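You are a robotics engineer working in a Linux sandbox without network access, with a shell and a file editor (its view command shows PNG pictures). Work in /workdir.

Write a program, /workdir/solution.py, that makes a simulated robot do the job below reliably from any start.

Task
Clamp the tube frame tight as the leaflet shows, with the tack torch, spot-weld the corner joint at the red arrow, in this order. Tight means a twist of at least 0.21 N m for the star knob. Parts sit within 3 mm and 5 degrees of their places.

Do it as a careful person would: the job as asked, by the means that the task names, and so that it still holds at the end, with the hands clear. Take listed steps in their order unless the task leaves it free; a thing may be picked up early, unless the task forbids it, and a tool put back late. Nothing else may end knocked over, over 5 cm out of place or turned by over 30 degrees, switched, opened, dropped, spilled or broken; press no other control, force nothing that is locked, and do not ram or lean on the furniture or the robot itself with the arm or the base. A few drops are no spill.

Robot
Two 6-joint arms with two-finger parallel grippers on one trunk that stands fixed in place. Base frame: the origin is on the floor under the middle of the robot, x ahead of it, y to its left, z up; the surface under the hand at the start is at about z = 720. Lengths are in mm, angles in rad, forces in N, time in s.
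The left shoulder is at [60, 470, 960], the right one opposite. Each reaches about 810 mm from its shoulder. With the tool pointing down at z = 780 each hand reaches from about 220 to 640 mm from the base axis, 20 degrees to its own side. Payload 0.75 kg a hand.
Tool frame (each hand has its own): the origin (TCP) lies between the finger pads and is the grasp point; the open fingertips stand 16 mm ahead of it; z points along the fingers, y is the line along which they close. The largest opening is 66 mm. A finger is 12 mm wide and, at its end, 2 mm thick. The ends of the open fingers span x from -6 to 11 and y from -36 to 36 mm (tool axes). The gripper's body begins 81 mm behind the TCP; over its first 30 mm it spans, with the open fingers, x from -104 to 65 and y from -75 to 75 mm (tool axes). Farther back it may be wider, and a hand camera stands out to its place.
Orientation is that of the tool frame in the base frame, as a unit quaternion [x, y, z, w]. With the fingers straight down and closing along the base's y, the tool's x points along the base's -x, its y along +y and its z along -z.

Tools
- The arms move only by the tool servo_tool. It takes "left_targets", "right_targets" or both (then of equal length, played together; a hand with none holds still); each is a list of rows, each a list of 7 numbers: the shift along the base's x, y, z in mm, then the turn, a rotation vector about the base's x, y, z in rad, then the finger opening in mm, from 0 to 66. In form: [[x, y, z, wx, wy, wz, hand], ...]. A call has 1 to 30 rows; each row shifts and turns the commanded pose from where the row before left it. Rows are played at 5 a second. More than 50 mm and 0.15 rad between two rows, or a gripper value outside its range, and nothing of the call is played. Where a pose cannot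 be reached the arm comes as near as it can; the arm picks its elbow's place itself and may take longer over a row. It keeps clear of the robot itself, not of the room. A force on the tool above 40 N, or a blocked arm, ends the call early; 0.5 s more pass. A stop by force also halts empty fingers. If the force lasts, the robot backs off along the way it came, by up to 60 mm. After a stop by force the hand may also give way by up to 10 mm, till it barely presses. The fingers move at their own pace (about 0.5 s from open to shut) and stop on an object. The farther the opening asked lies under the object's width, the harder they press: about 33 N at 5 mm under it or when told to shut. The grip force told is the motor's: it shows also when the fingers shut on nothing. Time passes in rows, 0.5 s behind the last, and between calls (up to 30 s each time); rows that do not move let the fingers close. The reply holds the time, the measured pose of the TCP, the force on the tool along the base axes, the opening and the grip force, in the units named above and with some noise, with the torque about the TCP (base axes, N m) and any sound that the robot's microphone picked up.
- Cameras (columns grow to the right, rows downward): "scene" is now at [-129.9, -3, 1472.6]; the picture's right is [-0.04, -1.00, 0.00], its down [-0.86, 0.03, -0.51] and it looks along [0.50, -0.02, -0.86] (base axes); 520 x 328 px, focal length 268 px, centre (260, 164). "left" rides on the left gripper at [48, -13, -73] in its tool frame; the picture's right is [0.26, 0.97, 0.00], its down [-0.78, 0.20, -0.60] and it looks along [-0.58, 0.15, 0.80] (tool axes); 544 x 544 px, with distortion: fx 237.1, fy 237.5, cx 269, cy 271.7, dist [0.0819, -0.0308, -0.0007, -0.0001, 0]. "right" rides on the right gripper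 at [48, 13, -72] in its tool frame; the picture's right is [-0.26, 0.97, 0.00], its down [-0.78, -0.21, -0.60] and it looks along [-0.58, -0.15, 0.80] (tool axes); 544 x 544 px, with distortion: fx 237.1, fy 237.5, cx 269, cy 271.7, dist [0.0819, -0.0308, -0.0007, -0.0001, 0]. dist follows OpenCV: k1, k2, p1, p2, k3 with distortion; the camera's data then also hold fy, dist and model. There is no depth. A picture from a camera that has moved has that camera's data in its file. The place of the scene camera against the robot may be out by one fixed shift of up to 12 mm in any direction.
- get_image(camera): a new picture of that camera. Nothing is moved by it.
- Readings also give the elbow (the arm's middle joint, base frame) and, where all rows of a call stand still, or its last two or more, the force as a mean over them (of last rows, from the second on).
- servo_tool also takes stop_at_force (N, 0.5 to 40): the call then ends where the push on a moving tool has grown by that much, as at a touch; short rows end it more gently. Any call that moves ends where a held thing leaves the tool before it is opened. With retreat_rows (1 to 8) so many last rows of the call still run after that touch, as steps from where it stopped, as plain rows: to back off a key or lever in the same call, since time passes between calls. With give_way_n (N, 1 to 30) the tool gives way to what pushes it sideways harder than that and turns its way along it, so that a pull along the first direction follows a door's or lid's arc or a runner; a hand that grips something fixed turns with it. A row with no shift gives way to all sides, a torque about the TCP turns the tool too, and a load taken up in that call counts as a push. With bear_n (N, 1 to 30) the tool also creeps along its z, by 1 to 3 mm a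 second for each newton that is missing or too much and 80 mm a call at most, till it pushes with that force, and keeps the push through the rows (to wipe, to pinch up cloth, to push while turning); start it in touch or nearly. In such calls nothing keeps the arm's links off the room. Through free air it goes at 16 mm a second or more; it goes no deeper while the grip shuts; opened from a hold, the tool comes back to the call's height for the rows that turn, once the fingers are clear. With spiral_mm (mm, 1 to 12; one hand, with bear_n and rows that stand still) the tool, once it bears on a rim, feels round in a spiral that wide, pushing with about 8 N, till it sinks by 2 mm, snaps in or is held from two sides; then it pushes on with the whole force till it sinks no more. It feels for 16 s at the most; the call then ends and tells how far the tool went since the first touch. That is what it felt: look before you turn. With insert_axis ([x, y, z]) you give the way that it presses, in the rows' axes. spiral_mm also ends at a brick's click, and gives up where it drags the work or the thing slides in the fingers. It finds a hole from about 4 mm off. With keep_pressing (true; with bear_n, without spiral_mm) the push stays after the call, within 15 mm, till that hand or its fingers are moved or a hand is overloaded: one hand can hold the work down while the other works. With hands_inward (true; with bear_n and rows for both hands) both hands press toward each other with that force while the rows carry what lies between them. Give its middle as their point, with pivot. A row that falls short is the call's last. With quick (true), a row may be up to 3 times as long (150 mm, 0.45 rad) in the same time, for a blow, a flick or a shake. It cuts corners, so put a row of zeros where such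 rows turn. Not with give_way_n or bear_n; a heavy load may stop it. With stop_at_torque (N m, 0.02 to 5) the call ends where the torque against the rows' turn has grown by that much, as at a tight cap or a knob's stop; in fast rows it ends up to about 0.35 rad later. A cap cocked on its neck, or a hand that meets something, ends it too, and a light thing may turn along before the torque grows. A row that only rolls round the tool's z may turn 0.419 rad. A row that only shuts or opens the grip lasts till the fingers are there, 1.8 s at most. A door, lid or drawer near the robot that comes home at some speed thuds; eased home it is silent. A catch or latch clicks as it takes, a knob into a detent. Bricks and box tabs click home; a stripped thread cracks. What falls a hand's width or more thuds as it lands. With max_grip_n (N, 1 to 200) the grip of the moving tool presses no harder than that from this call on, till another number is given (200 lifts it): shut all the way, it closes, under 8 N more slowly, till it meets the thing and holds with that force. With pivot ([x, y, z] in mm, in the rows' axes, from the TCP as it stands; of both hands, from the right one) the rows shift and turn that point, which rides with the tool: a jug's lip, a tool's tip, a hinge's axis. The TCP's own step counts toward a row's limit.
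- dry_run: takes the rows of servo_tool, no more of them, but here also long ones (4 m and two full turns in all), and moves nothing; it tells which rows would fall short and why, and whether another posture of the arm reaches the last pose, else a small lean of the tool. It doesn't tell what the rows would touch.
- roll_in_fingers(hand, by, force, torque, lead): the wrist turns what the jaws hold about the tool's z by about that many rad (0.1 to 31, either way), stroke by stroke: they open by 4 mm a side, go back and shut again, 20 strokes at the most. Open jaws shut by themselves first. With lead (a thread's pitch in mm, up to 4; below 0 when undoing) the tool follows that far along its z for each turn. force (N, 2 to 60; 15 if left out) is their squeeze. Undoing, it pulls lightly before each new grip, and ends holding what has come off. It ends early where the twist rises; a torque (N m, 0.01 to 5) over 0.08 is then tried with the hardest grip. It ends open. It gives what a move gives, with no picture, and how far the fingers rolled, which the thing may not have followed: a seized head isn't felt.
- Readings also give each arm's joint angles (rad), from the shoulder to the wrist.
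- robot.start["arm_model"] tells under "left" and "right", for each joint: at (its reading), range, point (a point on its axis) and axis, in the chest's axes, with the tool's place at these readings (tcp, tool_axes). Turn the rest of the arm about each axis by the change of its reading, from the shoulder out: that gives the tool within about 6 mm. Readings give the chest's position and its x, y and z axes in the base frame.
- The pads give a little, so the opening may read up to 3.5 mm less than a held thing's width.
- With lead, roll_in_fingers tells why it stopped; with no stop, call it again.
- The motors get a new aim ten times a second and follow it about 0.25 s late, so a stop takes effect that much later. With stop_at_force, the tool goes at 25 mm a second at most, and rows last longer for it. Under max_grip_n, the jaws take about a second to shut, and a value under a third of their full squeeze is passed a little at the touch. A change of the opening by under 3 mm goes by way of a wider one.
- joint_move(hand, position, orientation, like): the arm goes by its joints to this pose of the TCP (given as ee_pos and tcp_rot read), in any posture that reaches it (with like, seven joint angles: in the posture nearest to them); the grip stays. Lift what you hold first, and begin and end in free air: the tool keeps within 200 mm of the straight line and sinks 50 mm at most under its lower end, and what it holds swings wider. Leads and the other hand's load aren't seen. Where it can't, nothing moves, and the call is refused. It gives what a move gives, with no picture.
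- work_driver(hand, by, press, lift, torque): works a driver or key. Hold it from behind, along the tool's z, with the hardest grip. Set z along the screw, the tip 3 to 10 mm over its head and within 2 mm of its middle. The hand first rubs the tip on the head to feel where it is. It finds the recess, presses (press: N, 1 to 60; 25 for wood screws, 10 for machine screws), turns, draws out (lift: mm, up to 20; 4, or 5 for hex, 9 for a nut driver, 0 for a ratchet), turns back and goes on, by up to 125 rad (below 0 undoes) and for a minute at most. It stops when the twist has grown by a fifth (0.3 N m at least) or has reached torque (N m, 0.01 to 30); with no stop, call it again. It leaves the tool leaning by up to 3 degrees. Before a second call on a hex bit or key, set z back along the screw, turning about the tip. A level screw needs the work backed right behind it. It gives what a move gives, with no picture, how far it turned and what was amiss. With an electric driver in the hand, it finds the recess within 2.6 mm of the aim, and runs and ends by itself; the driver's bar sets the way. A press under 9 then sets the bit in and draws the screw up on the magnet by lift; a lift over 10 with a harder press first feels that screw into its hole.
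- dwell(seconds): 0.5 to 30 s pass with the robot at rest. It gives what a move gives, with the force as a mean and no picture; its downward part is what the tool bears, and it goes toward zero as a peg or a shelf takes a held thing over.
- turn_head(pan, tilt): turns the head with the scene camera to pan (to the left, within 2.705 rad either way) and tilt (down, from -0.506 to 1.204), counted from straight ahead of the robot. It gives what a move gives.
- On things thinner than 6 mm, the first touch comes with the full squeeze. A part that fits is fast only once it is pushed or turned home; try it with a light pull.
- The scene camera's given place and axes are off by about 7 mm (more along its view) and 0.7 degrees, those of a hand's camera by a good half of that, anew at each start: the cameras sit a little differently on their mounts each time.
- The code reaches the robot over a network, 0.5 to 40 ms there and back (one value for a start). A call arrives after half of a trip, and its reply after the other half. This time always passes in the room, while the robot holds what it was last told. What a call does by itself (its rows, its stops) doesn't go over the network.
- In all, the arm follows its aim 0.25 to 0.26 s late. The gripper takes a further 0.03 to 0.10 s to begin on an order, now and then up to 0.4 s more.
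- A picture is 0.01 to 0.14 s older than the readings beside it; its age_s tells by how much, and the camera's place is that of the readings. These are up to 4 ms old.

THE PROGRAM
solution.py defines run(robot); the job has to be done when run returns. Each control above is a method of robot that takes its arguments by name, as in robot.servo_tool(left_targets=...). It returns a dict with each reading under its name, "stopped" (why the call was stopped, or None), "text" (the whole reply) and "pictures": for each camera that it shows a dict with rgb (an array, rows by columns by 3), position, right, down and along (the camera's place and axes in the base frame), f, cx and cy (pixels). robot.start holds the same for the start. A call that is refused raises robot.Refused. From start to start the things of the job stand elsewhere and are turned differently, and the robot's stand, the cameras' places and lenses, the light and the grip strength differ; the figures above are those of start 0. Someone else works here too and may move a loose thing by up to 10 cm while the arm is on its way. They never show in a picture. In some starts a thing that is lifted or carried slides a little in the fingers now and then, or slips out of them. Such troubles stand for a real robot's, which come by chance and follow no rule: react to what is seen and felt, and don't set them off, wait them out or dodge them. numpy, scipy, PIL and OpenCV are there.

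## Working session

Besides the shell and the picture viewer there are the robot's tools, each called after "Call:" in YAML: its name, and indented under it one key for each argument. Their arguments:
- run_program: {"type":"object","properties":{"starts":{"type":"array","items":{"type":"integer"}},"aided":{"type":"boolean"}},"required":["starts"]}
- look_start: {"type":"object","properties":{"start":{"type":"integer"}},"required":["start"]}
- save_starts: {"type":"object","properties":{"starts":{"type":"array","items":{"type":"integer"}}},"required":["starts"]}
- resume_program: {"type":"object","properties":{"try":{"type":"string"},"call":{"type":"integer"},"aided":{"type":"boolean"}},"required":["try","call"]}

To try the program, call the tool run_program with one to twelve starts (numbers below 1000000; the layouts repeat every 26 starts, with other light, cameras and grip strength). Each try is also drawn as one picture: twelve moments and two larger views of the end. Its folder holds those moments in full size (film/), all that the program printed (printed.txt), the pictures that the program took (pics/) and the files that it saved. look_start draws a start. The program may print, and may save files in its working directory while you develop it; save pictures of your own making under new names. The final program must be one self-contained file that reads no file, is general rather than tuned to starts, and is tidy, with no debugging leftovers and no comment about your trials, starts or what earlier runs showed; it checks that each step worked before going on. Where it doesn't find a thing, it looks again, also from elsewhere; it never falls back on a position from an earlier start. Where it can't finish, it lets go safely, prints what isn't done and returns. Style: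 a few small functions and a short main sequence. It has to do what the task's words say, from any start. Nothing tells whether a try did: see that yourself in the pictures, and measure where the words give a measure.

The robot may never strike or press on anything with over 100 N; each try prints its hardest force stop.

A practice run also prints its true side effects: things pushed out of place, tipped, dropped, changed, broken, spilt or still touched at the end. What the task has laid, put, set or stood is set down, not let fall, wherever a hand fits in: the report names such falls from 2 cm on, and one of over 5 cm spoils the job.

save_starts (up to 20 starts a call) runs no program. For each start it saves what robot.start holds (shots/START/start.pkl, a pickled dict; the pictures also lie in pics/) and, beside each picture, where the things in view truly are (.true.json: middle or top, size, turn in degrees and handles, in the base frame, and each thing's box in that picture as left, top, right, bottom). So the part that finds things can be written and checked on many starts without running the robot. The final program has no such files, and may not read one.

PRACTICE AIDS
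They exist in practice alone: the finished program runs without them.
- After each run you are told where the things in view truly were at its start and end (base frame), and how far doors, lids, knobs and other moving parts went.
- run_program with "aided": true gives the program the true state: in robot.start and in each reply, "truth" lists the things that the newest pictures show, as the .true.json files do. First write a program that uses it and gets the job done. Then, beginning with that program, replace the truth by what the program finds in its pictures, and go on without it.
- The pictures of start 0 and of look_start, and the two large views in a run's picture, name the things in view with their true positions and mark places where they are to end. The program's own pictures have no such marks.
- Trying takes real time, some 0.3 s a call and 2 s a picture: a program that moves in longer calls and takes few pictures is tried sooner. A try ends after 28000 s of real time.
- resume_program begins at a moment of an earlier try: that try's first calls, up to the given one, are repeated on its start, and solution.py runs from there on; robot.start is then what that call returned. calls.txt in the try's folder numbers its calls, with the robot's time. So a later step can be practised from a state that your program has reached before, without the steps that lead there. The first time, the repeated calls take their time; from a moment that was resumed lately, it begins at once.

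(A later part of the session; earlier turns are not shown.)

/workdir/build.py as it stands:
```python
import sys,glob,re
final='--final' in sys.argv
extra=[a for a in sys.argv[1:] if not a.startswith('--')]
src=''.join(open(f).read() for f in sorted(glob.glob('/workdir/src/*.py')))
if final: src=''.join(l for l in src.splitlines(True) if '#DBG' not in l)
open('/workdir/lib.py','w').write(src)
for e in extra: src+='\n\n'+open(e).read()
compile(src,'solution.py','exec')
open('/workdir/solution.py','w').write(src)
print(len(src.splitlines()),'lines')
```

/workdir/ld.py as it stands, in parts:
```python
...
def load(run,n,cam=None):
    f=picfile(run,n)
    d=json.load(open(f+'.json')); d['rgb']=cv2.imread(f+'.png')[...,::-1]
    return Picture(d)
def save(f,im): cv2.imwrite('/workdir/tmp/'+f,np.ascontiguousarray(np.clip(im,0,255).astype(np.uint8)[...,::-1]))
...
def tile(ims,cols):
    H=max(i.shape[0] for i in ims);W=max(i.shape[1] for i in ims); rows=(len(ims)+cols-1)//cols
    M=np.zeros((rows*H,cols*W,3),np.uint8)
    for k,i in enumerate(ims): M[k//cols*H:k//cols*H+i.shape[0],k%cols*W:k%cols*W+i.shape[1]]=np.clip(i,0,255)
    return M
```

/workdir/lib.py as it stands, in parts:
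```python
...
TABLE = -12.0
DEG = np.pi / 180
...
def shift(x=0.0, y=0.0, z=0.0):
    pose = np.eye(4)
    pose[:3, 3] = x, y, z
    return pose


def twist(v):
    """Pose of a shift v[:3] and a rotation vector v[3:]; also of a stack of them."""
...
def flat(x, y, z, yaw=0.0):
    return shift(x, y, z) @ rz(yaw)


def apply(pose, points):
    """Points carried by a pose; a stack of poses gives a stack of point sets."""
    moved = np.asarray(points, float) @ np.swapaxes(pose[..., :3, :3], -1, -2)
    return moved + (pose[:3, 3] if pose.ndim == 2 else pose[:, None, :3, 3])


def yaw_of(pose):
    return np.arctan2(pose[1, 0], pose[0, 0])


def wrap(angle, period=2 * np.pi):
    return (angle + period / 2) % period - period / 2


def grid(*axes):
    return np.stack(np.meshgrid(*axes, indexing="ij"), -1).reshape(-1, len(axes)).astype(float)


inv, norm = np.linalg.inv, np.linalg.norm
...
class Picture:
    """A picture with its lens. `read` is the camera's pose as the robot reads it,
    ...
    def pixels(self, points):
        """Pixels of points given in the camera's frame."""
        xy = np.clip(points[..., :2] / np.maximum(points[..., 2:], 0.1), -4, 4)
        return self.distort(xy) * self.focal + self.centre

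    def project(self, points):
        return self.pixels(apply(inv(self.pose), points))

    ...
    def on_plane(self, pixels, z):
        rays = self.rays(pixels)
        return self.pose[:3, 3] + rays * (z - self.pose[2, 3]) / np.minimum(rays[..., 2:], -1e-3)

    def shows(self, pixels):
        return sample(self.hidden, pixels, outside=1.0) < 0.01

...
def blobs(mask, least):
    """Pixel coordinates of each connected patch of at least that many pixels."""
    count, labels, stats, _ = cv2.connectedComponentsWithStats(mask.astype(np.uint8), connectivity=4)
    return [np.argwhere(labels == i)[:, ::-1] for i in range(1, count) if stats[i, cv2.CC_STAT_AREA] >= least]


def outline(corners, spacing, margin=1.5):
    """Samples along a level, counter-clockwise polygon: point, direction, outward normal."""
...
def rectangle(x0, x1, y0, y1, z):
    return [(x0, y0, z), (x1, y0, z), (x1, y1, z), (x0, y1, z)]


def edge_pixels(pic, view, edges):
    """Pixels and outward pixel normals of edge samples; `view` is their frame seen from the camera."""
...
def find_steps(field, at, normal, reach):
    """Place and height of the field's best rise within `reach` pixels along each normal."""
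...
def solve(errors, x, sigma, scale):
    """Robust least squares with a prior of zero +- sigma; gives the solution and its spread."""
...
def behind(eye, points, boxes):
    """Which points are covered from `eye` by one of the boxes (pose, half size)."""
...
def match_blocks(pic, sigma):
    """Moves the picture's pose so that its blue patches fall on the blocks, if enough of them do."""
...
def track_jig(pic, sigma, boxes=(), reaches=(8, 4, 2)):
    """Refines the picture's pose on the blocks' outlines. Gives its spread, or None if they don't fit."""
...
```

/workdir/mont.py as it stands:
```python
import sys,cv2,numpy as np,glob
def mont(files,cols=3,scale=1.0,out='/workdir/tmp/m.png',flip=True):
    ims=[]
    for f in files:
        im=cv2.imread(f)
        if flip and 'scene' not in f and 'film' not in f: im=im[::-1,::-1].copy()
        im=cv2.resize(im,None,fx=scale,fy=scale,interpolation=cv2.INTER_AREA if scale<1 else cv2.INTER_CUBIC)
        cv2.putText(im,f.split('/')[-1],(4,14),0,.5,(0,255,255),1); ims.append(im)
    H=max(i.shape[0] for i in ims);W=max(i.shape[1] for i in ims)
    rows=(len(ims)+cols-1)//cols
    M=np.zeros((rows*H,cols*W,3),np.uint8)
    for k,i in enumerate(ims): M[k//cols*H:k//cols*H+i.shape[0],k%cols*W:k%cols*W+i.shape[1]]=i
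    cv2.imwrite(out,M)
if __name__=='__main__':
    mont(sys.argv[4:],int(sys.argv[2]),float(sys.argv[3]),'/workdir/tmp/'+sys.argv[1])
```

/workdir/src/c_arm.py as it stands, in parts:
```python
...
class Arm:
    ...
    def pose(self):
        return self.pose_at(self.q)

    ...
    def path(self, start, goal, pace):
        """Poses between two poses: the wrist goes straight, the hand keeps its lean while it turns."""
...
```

View /workdir/tmp/a.png

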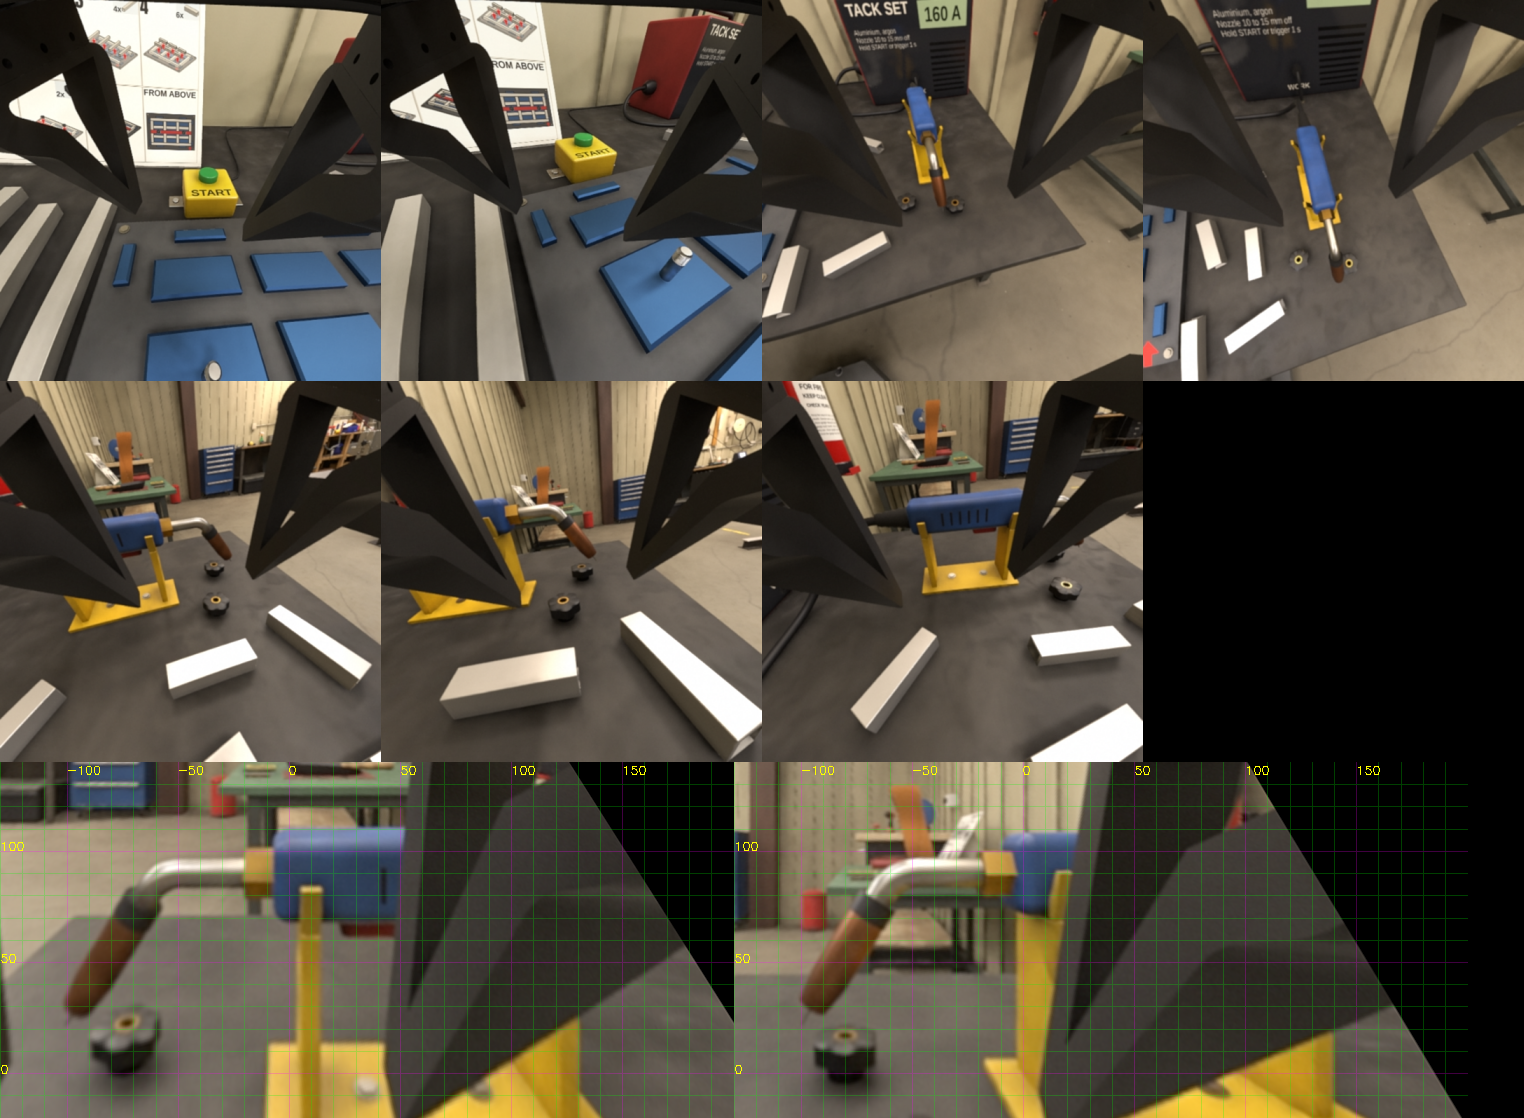

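```bash
cd /workdir && rm -f tmp/a.png; python3 mont.py a.png 1 2 runs/010_start0/pics/003_scene.png; python3 - <<'EOF'
import json,numpy as np
np.set_printoptions(precision=0,suppress=True,linewidth=200)
R={}
for i in range(26):
    th=json.load(open(f'/workdir/shots/{i}/pics/000_scene.true.json'))['things']
    t=[t for t in th if t['name']=='tack torch'][0]['centre']; J=np.array([t[0]-32,t[1]+420])
    print(i,J,'knobs',[ (np.array(k['centre'][:2])-J).astype(int).tolist() for k in th if k['name']=='star knob'],'bar',[ (np.array(k['centre'][:2])-J).astype(int).tolist()+[k['yaw']] for k in th if k['name']=='clamp bar'],len(th))
    for k in th: R.setdefault(k['name'],[]).append(np.r_[np.array(k['centre'][:2])-J,k['centre'][:2]])
for k,v in R.items(): print(k,len(v),np.min(v,0),np.max(v,0))
EOF
```

```text
0 [465. -60.] knobs [[-55, -364], [-81, -444]] bar [[-30, 513, 15.0]] 16
1 [415. -10.] knobs [[-153, -93], [-72, -483]] bar [[95, 459, -7.0]] 16
2 [465.  40.] knobs [[195, -297], [139, -328]] bar [[23, 496, 162.0]] 16
3 [465. -10.] knobs [[-51, -384], [78, -310]] bar [[53, 497, 14.0]] 16
4 [415. -10.] knobs [[-58, -400]] bar [[95, 525, 16.0]] 16
5 [465. -10.] knobs [[-109, -390], [9, -342]] bar [[4, 499, 159.0]] 16
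6 [466. -60.] knobs [[-111, -414], [-69, -217]] bar [[8, 466, 3.0]] 16
7 [516. -10.] knobs [[-62, -405], [-132, -356]] bar [[72, 513, -156.0]] 16
8 [415. -10.] knobs [[-69, -279], [36, -500]] bar [[19, 461, 5.0]] 16
9 [515. -60.] knobs [[6, -312], [-53, -432]] bar [[72, 475, 9.0]] 16
10 [465. -10.] knobs [[86, -344], [-159, 3]] bar [[7, 526, -167.0]] 16
11 [415. -10.] knobs [[1, -368], [-72, -416]] bar [[55, 486, 7.0]] 16
12 [465.  40.] knobs [[37, -255], [-105, -369]] bar [[74, 508, -158.0]] 16
13 [415.  40.] knobs [[-153, -289], [-42, -325]] bar [[39, 479, -161.0]] 16
14 [466. -60.] knobs [[-61, -453]] bar [[2, 480, -18.0]] 16
15 [516. -60.] knobs [[-17, -232], [9, -498]] bar [[-3, 485, -15.0]] 16
16 [415.  40.] knobs [[-100, -527], [215, -202]] bar [[11, 532, 163.0]] 16
17 [ 515. -110.] knobs [[-23, -514]] bar [[101, 489, 165.0]] 16
18 [515. -60.] knobs [[-167, -19], [14, -492]] bar [[48, 466, -14.0]] 16
19 [465. -60.] knobs [[-140, -450], [52, -365]] bar [[5, 478, -11.0]] 16
20 [ 465. -110.] knobs [[-117, -427], [-56, -324]] bar [[33, 452, 5.0]] 16
21 [416. -10.] knobs [[152, -273]] bar [[9, 500, -7.0]] 16
22 [416. -10.] knobs [[-165, -141], [-15, -478]] bar [[19, 435, 0.0]] 16
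23 [465.  40.] knobs [[-34, -497], [-126, -417]] bar [[-6, 515, -1.0]] 16
24 [465.  40.] knobs [[-108, -464], [-83, -359]] bar [[61, 456, -5.0]] 16
25 [465. -60.] knobs [[-125, -337], [-55, -469]] bar [[-11, 475, 7.0]] 16
long tube 52 [-24. 209. 415. 115.] [100. 298. 600. 336.]
cross tube 104 [-176.  301.  239.  225.] [203. 525. 668. 515.]
short tube 156 [-179. -435.  260. -459.] [243. -95. 730. -81.]
clamp bar 26 [-30. 435. 425. 342.] [101. 532. 616. 572.]
star knob 48 [-167. -527.  251. -624.] [215.   3. 660.  -7.]
tack torch 26 [  32. -420.  447. -530.] [  32. -420.  548. -380.]
frame jig 4 [  -1.    0.  415. -110.] [  0.   0. 515. -10.]
```

View /workdir/tmp/a.png

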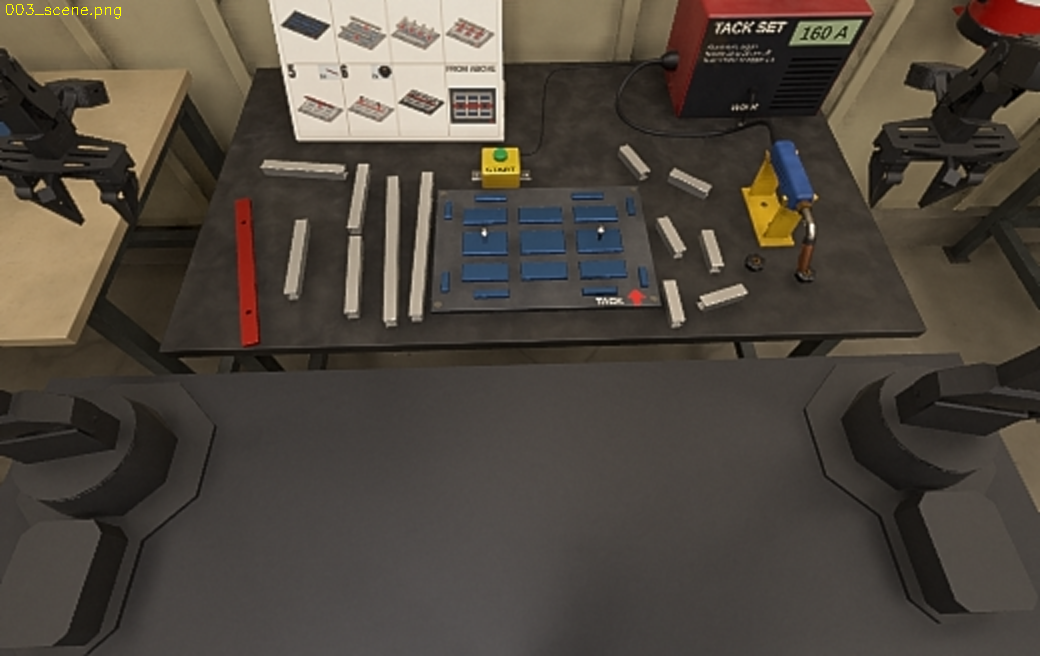

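```bash
cd /workdir && git mv 2>/dev/null; mv src/c_arm.py src/d_arm.py && cat > src/c_parts.py <<'EOF'


# ---------------------------------------------------------------- parts

SIZES = {"long tube": (320, 20, 20), "cross tube": (159, 20, 20), "short tube": (79, 20, 20),
         "clamp bar": (320, 25, 10), "star knob": (32, 32, 20)}
COUNTS = {"long tube": 2, "cross tube": 4, "short tube": 6, "clamp bar": 1, "star knob": 2}


class Part:
    """A part as a box about its middle, with x along its length."""

    def __init__(self, kind, pose):
        self.kind, self.pose, self.half = kind, pose, np.array(SIZES[kind]) / 2
        self.score, self.slot = 0.0, None

    @property
    def box(self):
        return self.pose, self.half

    def ends(self, pose=None):
        """The middles of both ends' lower edges."""
        return apply(self.pose if pose is None else pose, self.half * [[-1, 0, -1], [1, 0, -1]])


def box_points(half, spacing):
    """Points on the faces of a box."""
    points = grid(*(np.linspace(-h, h, int(2 * h / spacing) + 2) for h in half))
    return points[(abs(points) >= np.array(half) - 1e-6).any(1)]


def distance_to(box, points):
    """Signed distances of points from a box."""
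    out = abs(apply(inv(box[0]), points)) - box[1]
    return norm(np.maximum(out, 0), axis=-1) + np.minimum(out.max(-1), 0)


def paint_of(pic, kind):
    """A picture in which parts of this kind are bright."""
    return pic.rgb[..., 0] - pic.rgb[..., 1] + 40 if kind == "clamp bar" else pic.rgb.min(2)


def box_edges(part, eye):
    """Edge samples of the top face and of the foot of the side turned to the eye (in the part's frame)."""
    a, b, c = part.half
    edges = outline(rectangle(-a, a, -b, b, c), 3.0, 2.5)
    side = (abs(edges[:, 2, 1]) > 0.5) & (((eye - edges[:, 0]) * edges[:, 2]).sum(1) > 0)
    foot = edges[side] - [[0, 0, 2 * c], [0, 0, 0], [0, 0, 1]]
    return np.concatenate([edges[~side] if part.kind == "clamp bar" else edges, foot])


def fit_box(pic, part, sigma, reaches, boxes=()):
    """Moves a part, within sigma along and about its own axes, onto its edges in the picture.
    Gives the share of its visible edges that were found: that of its sides or of its ends, if less."""
    start, x, field = part.pose, np.zeros(6), -paint_of(pic, part.kind)
    view = inv(pic.pose) @ start
    edges = box_edges(part, inv(view)[:3, 3])
    edges = edges[~behind(pic.pose[:3, 3], apply(start, edges[:, 0]), boxes)]
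    for reach in reaches:
        at, normal = edge_pixels(pic, view @ twist(x), edges)
        found, height = find_steps(field, at, normal, reach)
        shown = pic.shows(at + 2 * normal) & pic.shows(at - 2 * normal)
        use = shown & (height > 7)
        if use.sum() < 12:
            return 0.0
        weight = np.sqrt(np.minimum(height[use] / 40, 1))

        def errors(x):
            return ((pic.pixels(apply(view @ twist(x), edges[use, 0])) - found[use]) * normal[use]).sum(1) * weight

        x, _ = solve(errors, x, sigma, max(reach / 5, 0.4))
    good = np.zeros(len(edges), bool)
    good[use] = abs(errors(x)) < 0.9 * weight
    end = abs(edges[:, 2, 0]) > 0.5
    part.pose = start @ twist(x)
    part.info = (int((shown & ~end).sum()), int((good & ~end).sum()), int((shown & end).sum()), int((good & end).sum()))  #DBG
    return min((good & which).sum() / (shown & which).sum() if (shown & which).sum() > 3 else 0.6 for which in (end, ~end))


def guess_bars(pic, kinds, height):
    """Tubes or the bar as patches of the right length suggest them, resting at that height."""
    paint, top = paint_of(pic, kinds[0]), height + SIZES[kinds[0]][2]
    ground = pic.on_plane(grid(*map(np.arange, paint.shape))[:, ::-1], top).reshape(*paint.shape, 3)
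    bench = (abs(ground[..., 0] - 20) < 270) & (abs(ground[..., 1]) < 680) & (pic.hidden == 0)
    if bench.sum() < 500:
        return
    dark, bright = np.percentile(paint[bench], [40, 99.7])
    for level in (0.3, 0.45, 0.6, 0.75, 0.88):
        for patch in blobs(bench & (paint > dark + level * max(bright - dark, 40)), 25):
            points = ground[patch[:, 1], patch[:, 0], :2].astype(np.float32)
            centre, size, angle = cv2.minAreaRect(points)
            for kind in kinds:
                if -18 < max(size) - SIZES[kind][0] < 30 and 8 < min(size) < 50:
                    yield Part(kind, flat(*centre, top - SIZES[kind][2] / 2, (angle + 90 * (size[0] < size[1])) * DEG))


def overlap(a, b):
    return distance_to(a.box, apply(b.pose, box_points(b.half * [1, 0, 0], 8))).min() < 3


def find_bars(pic, known=(), height=TABLE):
    """The tubes and the bar that the picture shows besides the known parts."""
    found, sigma = [], np.array([12, 12, 0.01, 1e-5, 1e-5, 0.1])
    for kinds in (["long tube", "cross tube", "short tube"], ["clamp bar"]):
        for part in guess_bars(pic, kinds, height):
            scale = pic.focal[0] / norm(part.pose[:3, 3] - pic.pose[:3, 3])
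            part.score = fit_box(pic, part, sigma, (max(10 * scale, 3), max(4 * scale, 2), 1.5))
            found.append(part)
    parts = []
    for part in sorted(found, key=lambda part: -part.score - part.half[0] / 1000):
        if part.score > 0.45 and not any(overlap(part, other) for other in (*known, *parts)):
            parts.append(part)
    return parts
EOF
cat > tmp/t4.py <<'EOF'
import sys,time; sys.path.insert(0,'/workdir')
from ld import *
def truth(i):
    th=json.load(open(f'/workdir/shots/{i%26}/pics/000_scene.true.json'))['things']
    t=[t for t in th if t['name']=='tack torch'][0]['centre']; J=np.array([round((t[0]-32.5-15)/50)*50+15,t[1]+420,732])
    return J,[Part(k['name'],flat(*(np.array(k['centre'])-J),k['yaw']*DEG)) for k in th if k['name'] in SIZES]
def compare(found,tr,verbose=False):
    errs=[];miss=[];used=set()
    for t in tr:
        if t.kind=='star knob': continue
        c=[f for f in found if f.kind==t.kind and norm(f.pose[:3,3]-t.pose[:3,3])<20]
        if c:
            used.add(id(c[0])); errs.append(np.r_[(c[0].pose-t.pose)[:2,3],wrap(yaw_of(c[0].pose)-yaw_of(t.pose),np.pi)/DEG,c[0].score])
        else: miss.append((t.kind,t.pose[:2,3]))
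    return np.array(errs),miss,[(f.kind,f.pose[:2,3],round(f.score,2)) for f in found if id(f) not in used]
def scene(pic):
    pic.pose=shift(z=-732)@pic.read; sg=np.array([10,10,10,.012,.012,.012])
    match_blocks(pic,sg); track_jig(pic,sg,reaches=(3,2,1.5)); return pic
if __name__=='__main__':
  for i in range(-1,26):
    pic=scene(Picture(pickle.load(open(f'/workdir/shots/{i}/start.pkl','rb'))['pictures']['scene']) if i>=0 else load('/workdir/runs/010_start0',3))
    t0=time.time(); f=find_bars(pic); e,m,x=compare(f,truth(max(i,0))[1])
    print(i,round(time.time()-t0,2),len(e),'maxerr',abs(e).max(0)[:3],'minscore',e[:,3].min().round(2),'miss',m,'extra',x)
EOF
python3 build.py && python3 tmp/t4.py 2>&1 | sed 's/array//g; s/np.float64//g' | cut -c1-250
```

```text
578 lines
-1 0.78 13 maxerr [2.1 2.6 0.6] minscore 0.67 miss [] extra []
0 0.84 13 maxerr [10.85  2.39  0.58] minscore 0.56 miss [] extra []
1 1.0 13 maxerr [1.3  5.58 3.14] minscore 0.67 miss [] extra []
2 0.84 8 maxerr [0.89 1.2  0.65] minscore 0.67 miss [('long tube', ([ 76., 264.])), ('cross tube', ([172., 316.])), ('short tube', ([ -69., -435.])), ('short tube', ([ 206., -153.])), ('short tube', ([ 234., -230.]))] extra [('short tube', ([278.68, 
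3 0.69 11 maxerr [16.1   1.72  0.86] minscore 0.5 miss [('long tube', ([ 39., 291.])), ('cross tube', ([156., 394.]))] extra []
4 0.89 13 maxerr [11.27  2.25  1.37] minscore 0.5 miss [] extra [('short tube', ([261.16, 388.36]), (0.49))]
5 0.94 12 maxerr [1.41 1.96 1.04] minscore 0.67 miss [('long tube', ([ 70., 214.]))] extra [('short tube', ([277.89, 383.89]), (0.57))]
6 0.67 10 maxerr [2.39 1.38 0.75] minscore 0.67 miss [('long tube', ([ 38., 236.])), ('long tube', ([ 27., 288.])), ('short tube', ([ 209., -272.]))] extra [('short tube', ([157.58, 242.83]), (0.69))]
7 0.72 9 maxerr [1.92 1.78 0.99] minscore 0.8 miss [('long tube', ([ 85., 221.])), ('long tube', ([ 33., 291.])), ('cross tube', ([106., 345.])), ('cross tube', ([135., 387.]))] extra [('cross tube', ([114.57, 386.41]), (0.75)), ('short tube', ([155.
8 0.79 12 maxerr [14.98  3.11  0.63] minscore 0.67 miss [('long tube', ([ 84., 209.]))] extra [('short tube', ([264.84, 359.73]), (0.46))]
9 0.91 11 maxerr [3.08 2.04 1.61] minscore 0.67 miss [('long tube', ([ -7., 224.])), ('long tube', ([ 18., 274.]))] extra []
10 0.71 13 maxerr [10.82  2.29  1.24] minscore 0.62 miss [] extra [('short tube', ([256.92, 231.66]), (0.65))]
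11 0.83 11 maxerr [1.39 0.86 0.64] minscore 0.67 miss [('long tube', ([100., 232.])), ('short tube', ([ 171., -209.]))] extra []
12 0.83 10 maxerr [ 2.69  5.75 10.35] minscore 0.67 miss [('long tube', ([ 17., 226.])), ('long tube', ([ 48., 292.])), ('cross tube', ([169., 342.]))] extra [('short tube', ([200.01, 340.01]), (0.62))]
13 0.82 13 maxerr [2.69 1.59 0.7 ] minscore 0.68 miss [] extra []
14 0.78 11 maxerr [2.13 1.1  0.76] minscore 0.54 miss [('long tube', ([ 70., 278.])), ('short tube', ([ 196., -336.]))] extra [('short tube', ([102.52, 277.61]), (0.5)), ('short tube', ([243.89,  59.72]), (0.49))]
15 0.73 12 maxerr [1.64 1.25 0.68] minscore 0.6 miss [('long tube', ([ 25., 273.]))] extra [('short tube', ([250.7 , 258.17]), (0.5))]
16 0.97 13 maxerr [1.   2.07 0.78] minscore 0.57 miss [] extra [('cross tube', ([275.79, 113.24]), (0.49)), ('short tube', ([281.03, 275.87]), (0.47))]
17 1.01 12 maxerr [1.84 2.44 1.  ] minscore 0.67 miss [('long tube', ([  2., 225.]))] extra [('cross tube', ([-77.79, 237.24]), (0.62)), ('short tube', ([120.96, 208.93]), (0.62))]
18 0.81 11 maxerr [1.02 2.02 0.51] minscore 0.69 miss [('long tube', ([  5., 287.])), ('cross tube', ([101., 333.]))] extra [('short tube', ([223.15, 222.31]), (0.72)), ('short tube', ([ 61.12, 335.23]), (0.69)), ('short tube', ([252.  , 101.52]), (0
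19 0.75 13 maxerr [1.27 1.88 0.95] minscore 0.67 miss [] extra []
20 0.73 13 maxerr [10.    1.48  2.38] minscore 0.68 miss [] extra [('short tube', ([259.17,  90.84]), (0.68))]
21 0.69 11 maxerr [3.84 1.05 0.65] minscore 0.68 miss [('long tube', ([ 20., 285.])), ('cross tube', ([123., 427.]))] extra [('short tube', ([280.91,  68.9 ]), (0.62)), ('short tube', ([-100.24,  284.27]), (0.5))]
22 0.92 13 maxerr [1.3  1.71 0.56] minscore 0.67 miss [] extra []
23 0.77 11 maxerr [1.26 1.29 0.76] minscore 0.67 miss [('long tube', ([ 38., 217.])), ('long tube', ([ 18., 292.]))] extra []
24 0.76 12 maxerr [18.05  2.26  5.16] minscore 0.5 miss [('short tube', ([ 179., -229.]))] extra []
25 1.0 12 maxerr [1.75 0.89 0.76] minscore 0.67 miss [('long tube', ([ 45., 218.]))] extra [('short tube', ([-128.96, -121.56]), (0.49))]
```

```bash
cd /workdir && cat > tmp/t5.py <<'EOF'
import sys; sys.path.insert(0,'/workdir')
from ld import *
run='/workdir/runs/010_start0'
log,ex=pickle.load(open(run+'/log.pkl','rb'))
ims=[]
SEC=((16,-4,8,0,2),(-35,-27,30,2,23),(-55,-27,30,3,25))
for n,e in ex:
    if e['kind']=='self' and n in(51,60) or n==50:
        p=load(run,n); p.pose=e['mount']; w=e['wl'] if e['side']=='left' else e['wr']
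        im=(255*(p.rgb/255)**.6).astype(np.uint8).copy()
        for sd in(-1,1):
            pts=np.array([(x,sd*(w/2+y),z) for z,x0,x1,y0,y1 in SEC for x in(x0,x1) for y in(y0,y1)])
            uv=p.project(pts); cv2.polylines(im,[cv2.convexHull(uv.round().astype(np.int32))],True,(0,255,0),1)
        if w<30:
            for L in (40,80,160):
                cv2.polylines(im,[p.project(np.array([(x,y,5) for x,y in[(-L,-10),(-L,10),(0,10),(40,10),(55,10),(55,-10),(40,-10),(0,-10)]])).round().astype(np.int32)],True,(255,0,0),1)
        ims.append(im[::-1,::-1]); print(e['side'],e['mount'][:3,3])
save('a.png',tile(ims,3))
EOF
rm -f tmp/a.png; python3 tmp/t5.py && ls tmp/a.png
```

```text
right [ 52.62  16.08 -67.66]
left [ 48.46 -14.73 -76.68]
left [ 48.46 -14.73 -76.68]
tmp/a.png
```

View /workdir/tmp/a.png

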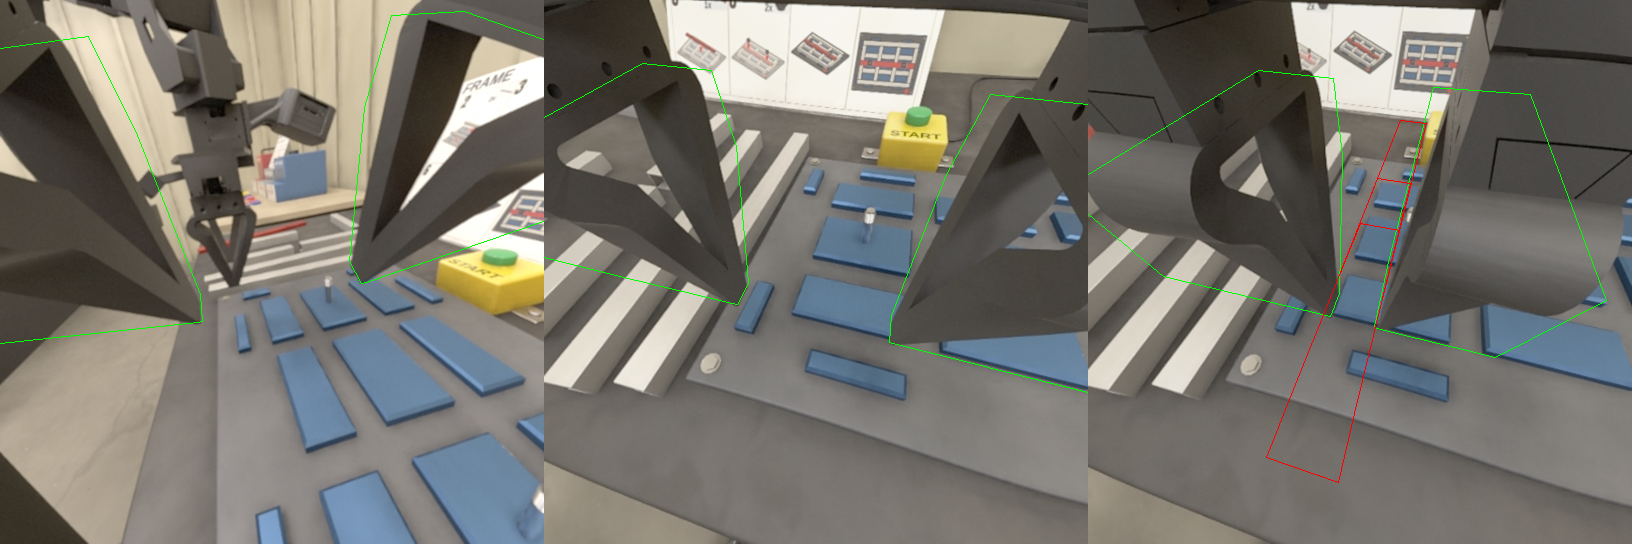

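```bash
cd /workdir && cat > tmp/t6.py <<'EOF'
import sys; sys.path.insert(0,'/workdir'); sys.path.insert(0,'/workdir/tmp')
from ld import *
from t4 import scene
def ld(f):
    d=json.load(open(f+'.json')); d['rgb']=cv2.imread(f+'.png')[...,::-1]; return Picture(d)
s=ld('/workdir/runs/010_start0/pics/003_scene'); h=ld('/workdir/runs/005_start0/pics/002_left')
for z in (720,780,833,860,900):
    print(z,s.on_plane(np.array([[479,176.5],[260,180]]),z),h.on_plane(np.array([[445,135.]]),z))
s=scene(s)
print('leaflet foot',s.on_plane(np.array([[296,141],[504,141]])/2,-12))
print('welder foot',s.on_plane(np.array([[674,117],[820,114]])/2,-12))
print('table',s.on_plane(np.array([[160,352],[925,332],[257,69]])/2,-12))
print('start box',s.on_plane(np.array([[484,187],[520,187],[472,178],[531,178]])/2,-12),s.on_plane(np.array([[482,149],[519,149],[482,169],[519,169]])/2,28))
print('stand',s.on_plane(np.array([[742,188],[760,246],[795,245]])/2,-8))
print('cable',s.on_plane(np.array([[620,110],[680,134],[740,126]])/2,-6))
EOF
python3 tmp/t6.py
```

```text
720 [[ 237.95 -711.63  720.  ]
 [ 251.91  -17.52  720.  ]] [[152.03 599.09 720.  ]]
780 [[ 208.62 -655.13  780.  ]
 [ 221.47  -16.36  780.  ]] [[176.49 558.9  780.  ]]
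833 [[ 182.71 -605.23  833.  ]
 [ 194.58  -15.34  833.  ]] [[198.1 523.4 833. ]]
860 [[ 169.52 -579.81  860.  ]
 [ 180.89  -14.82  860.  ]] [[209.11 505.31 860.  ]]
900 [[ 149.97 -542.14  900.  ]
 [ 160.59  -14.05  900.  ]] [[225.42 478.51 900.  ]]
leaflet foot [[288.45 482.77 -12.  ]
 [276.21  60.32 -12.  ]]
welder foot [[ 339.44 -299.99  -12.  ]
 [ 340.11 -612.62  -12.  ]]
table [[-191.24  611.95  -12.  ]
 [-194.11 -614.09  -12.  ]
 [ 527.77  611.46  -12.  ]]
start box [[149.24 101.18 -12.  ]
 [147.18  32.19 -12.  ]
 [173.8  124.4  -12.  ]
 [170.4   10.02 -12.  ]] [[208.47 102.81  28.  ]
 [206.41  32.23  28.  ]
 [155.05 102.77  28.  ]
 [153.02  34.05  28.  ]]
stand [[ 127.93 -391.6    -8.  ]
 [ -12.88 -389.34   -8.  ]
 [ -12.56 -452.44   -8.  ]]
cable [[ 357.3  -186.7    -6.  ]
 [ 279.57 -300.01   -6.  ]
 [ 300.16 -429.     -6.  ]]
```

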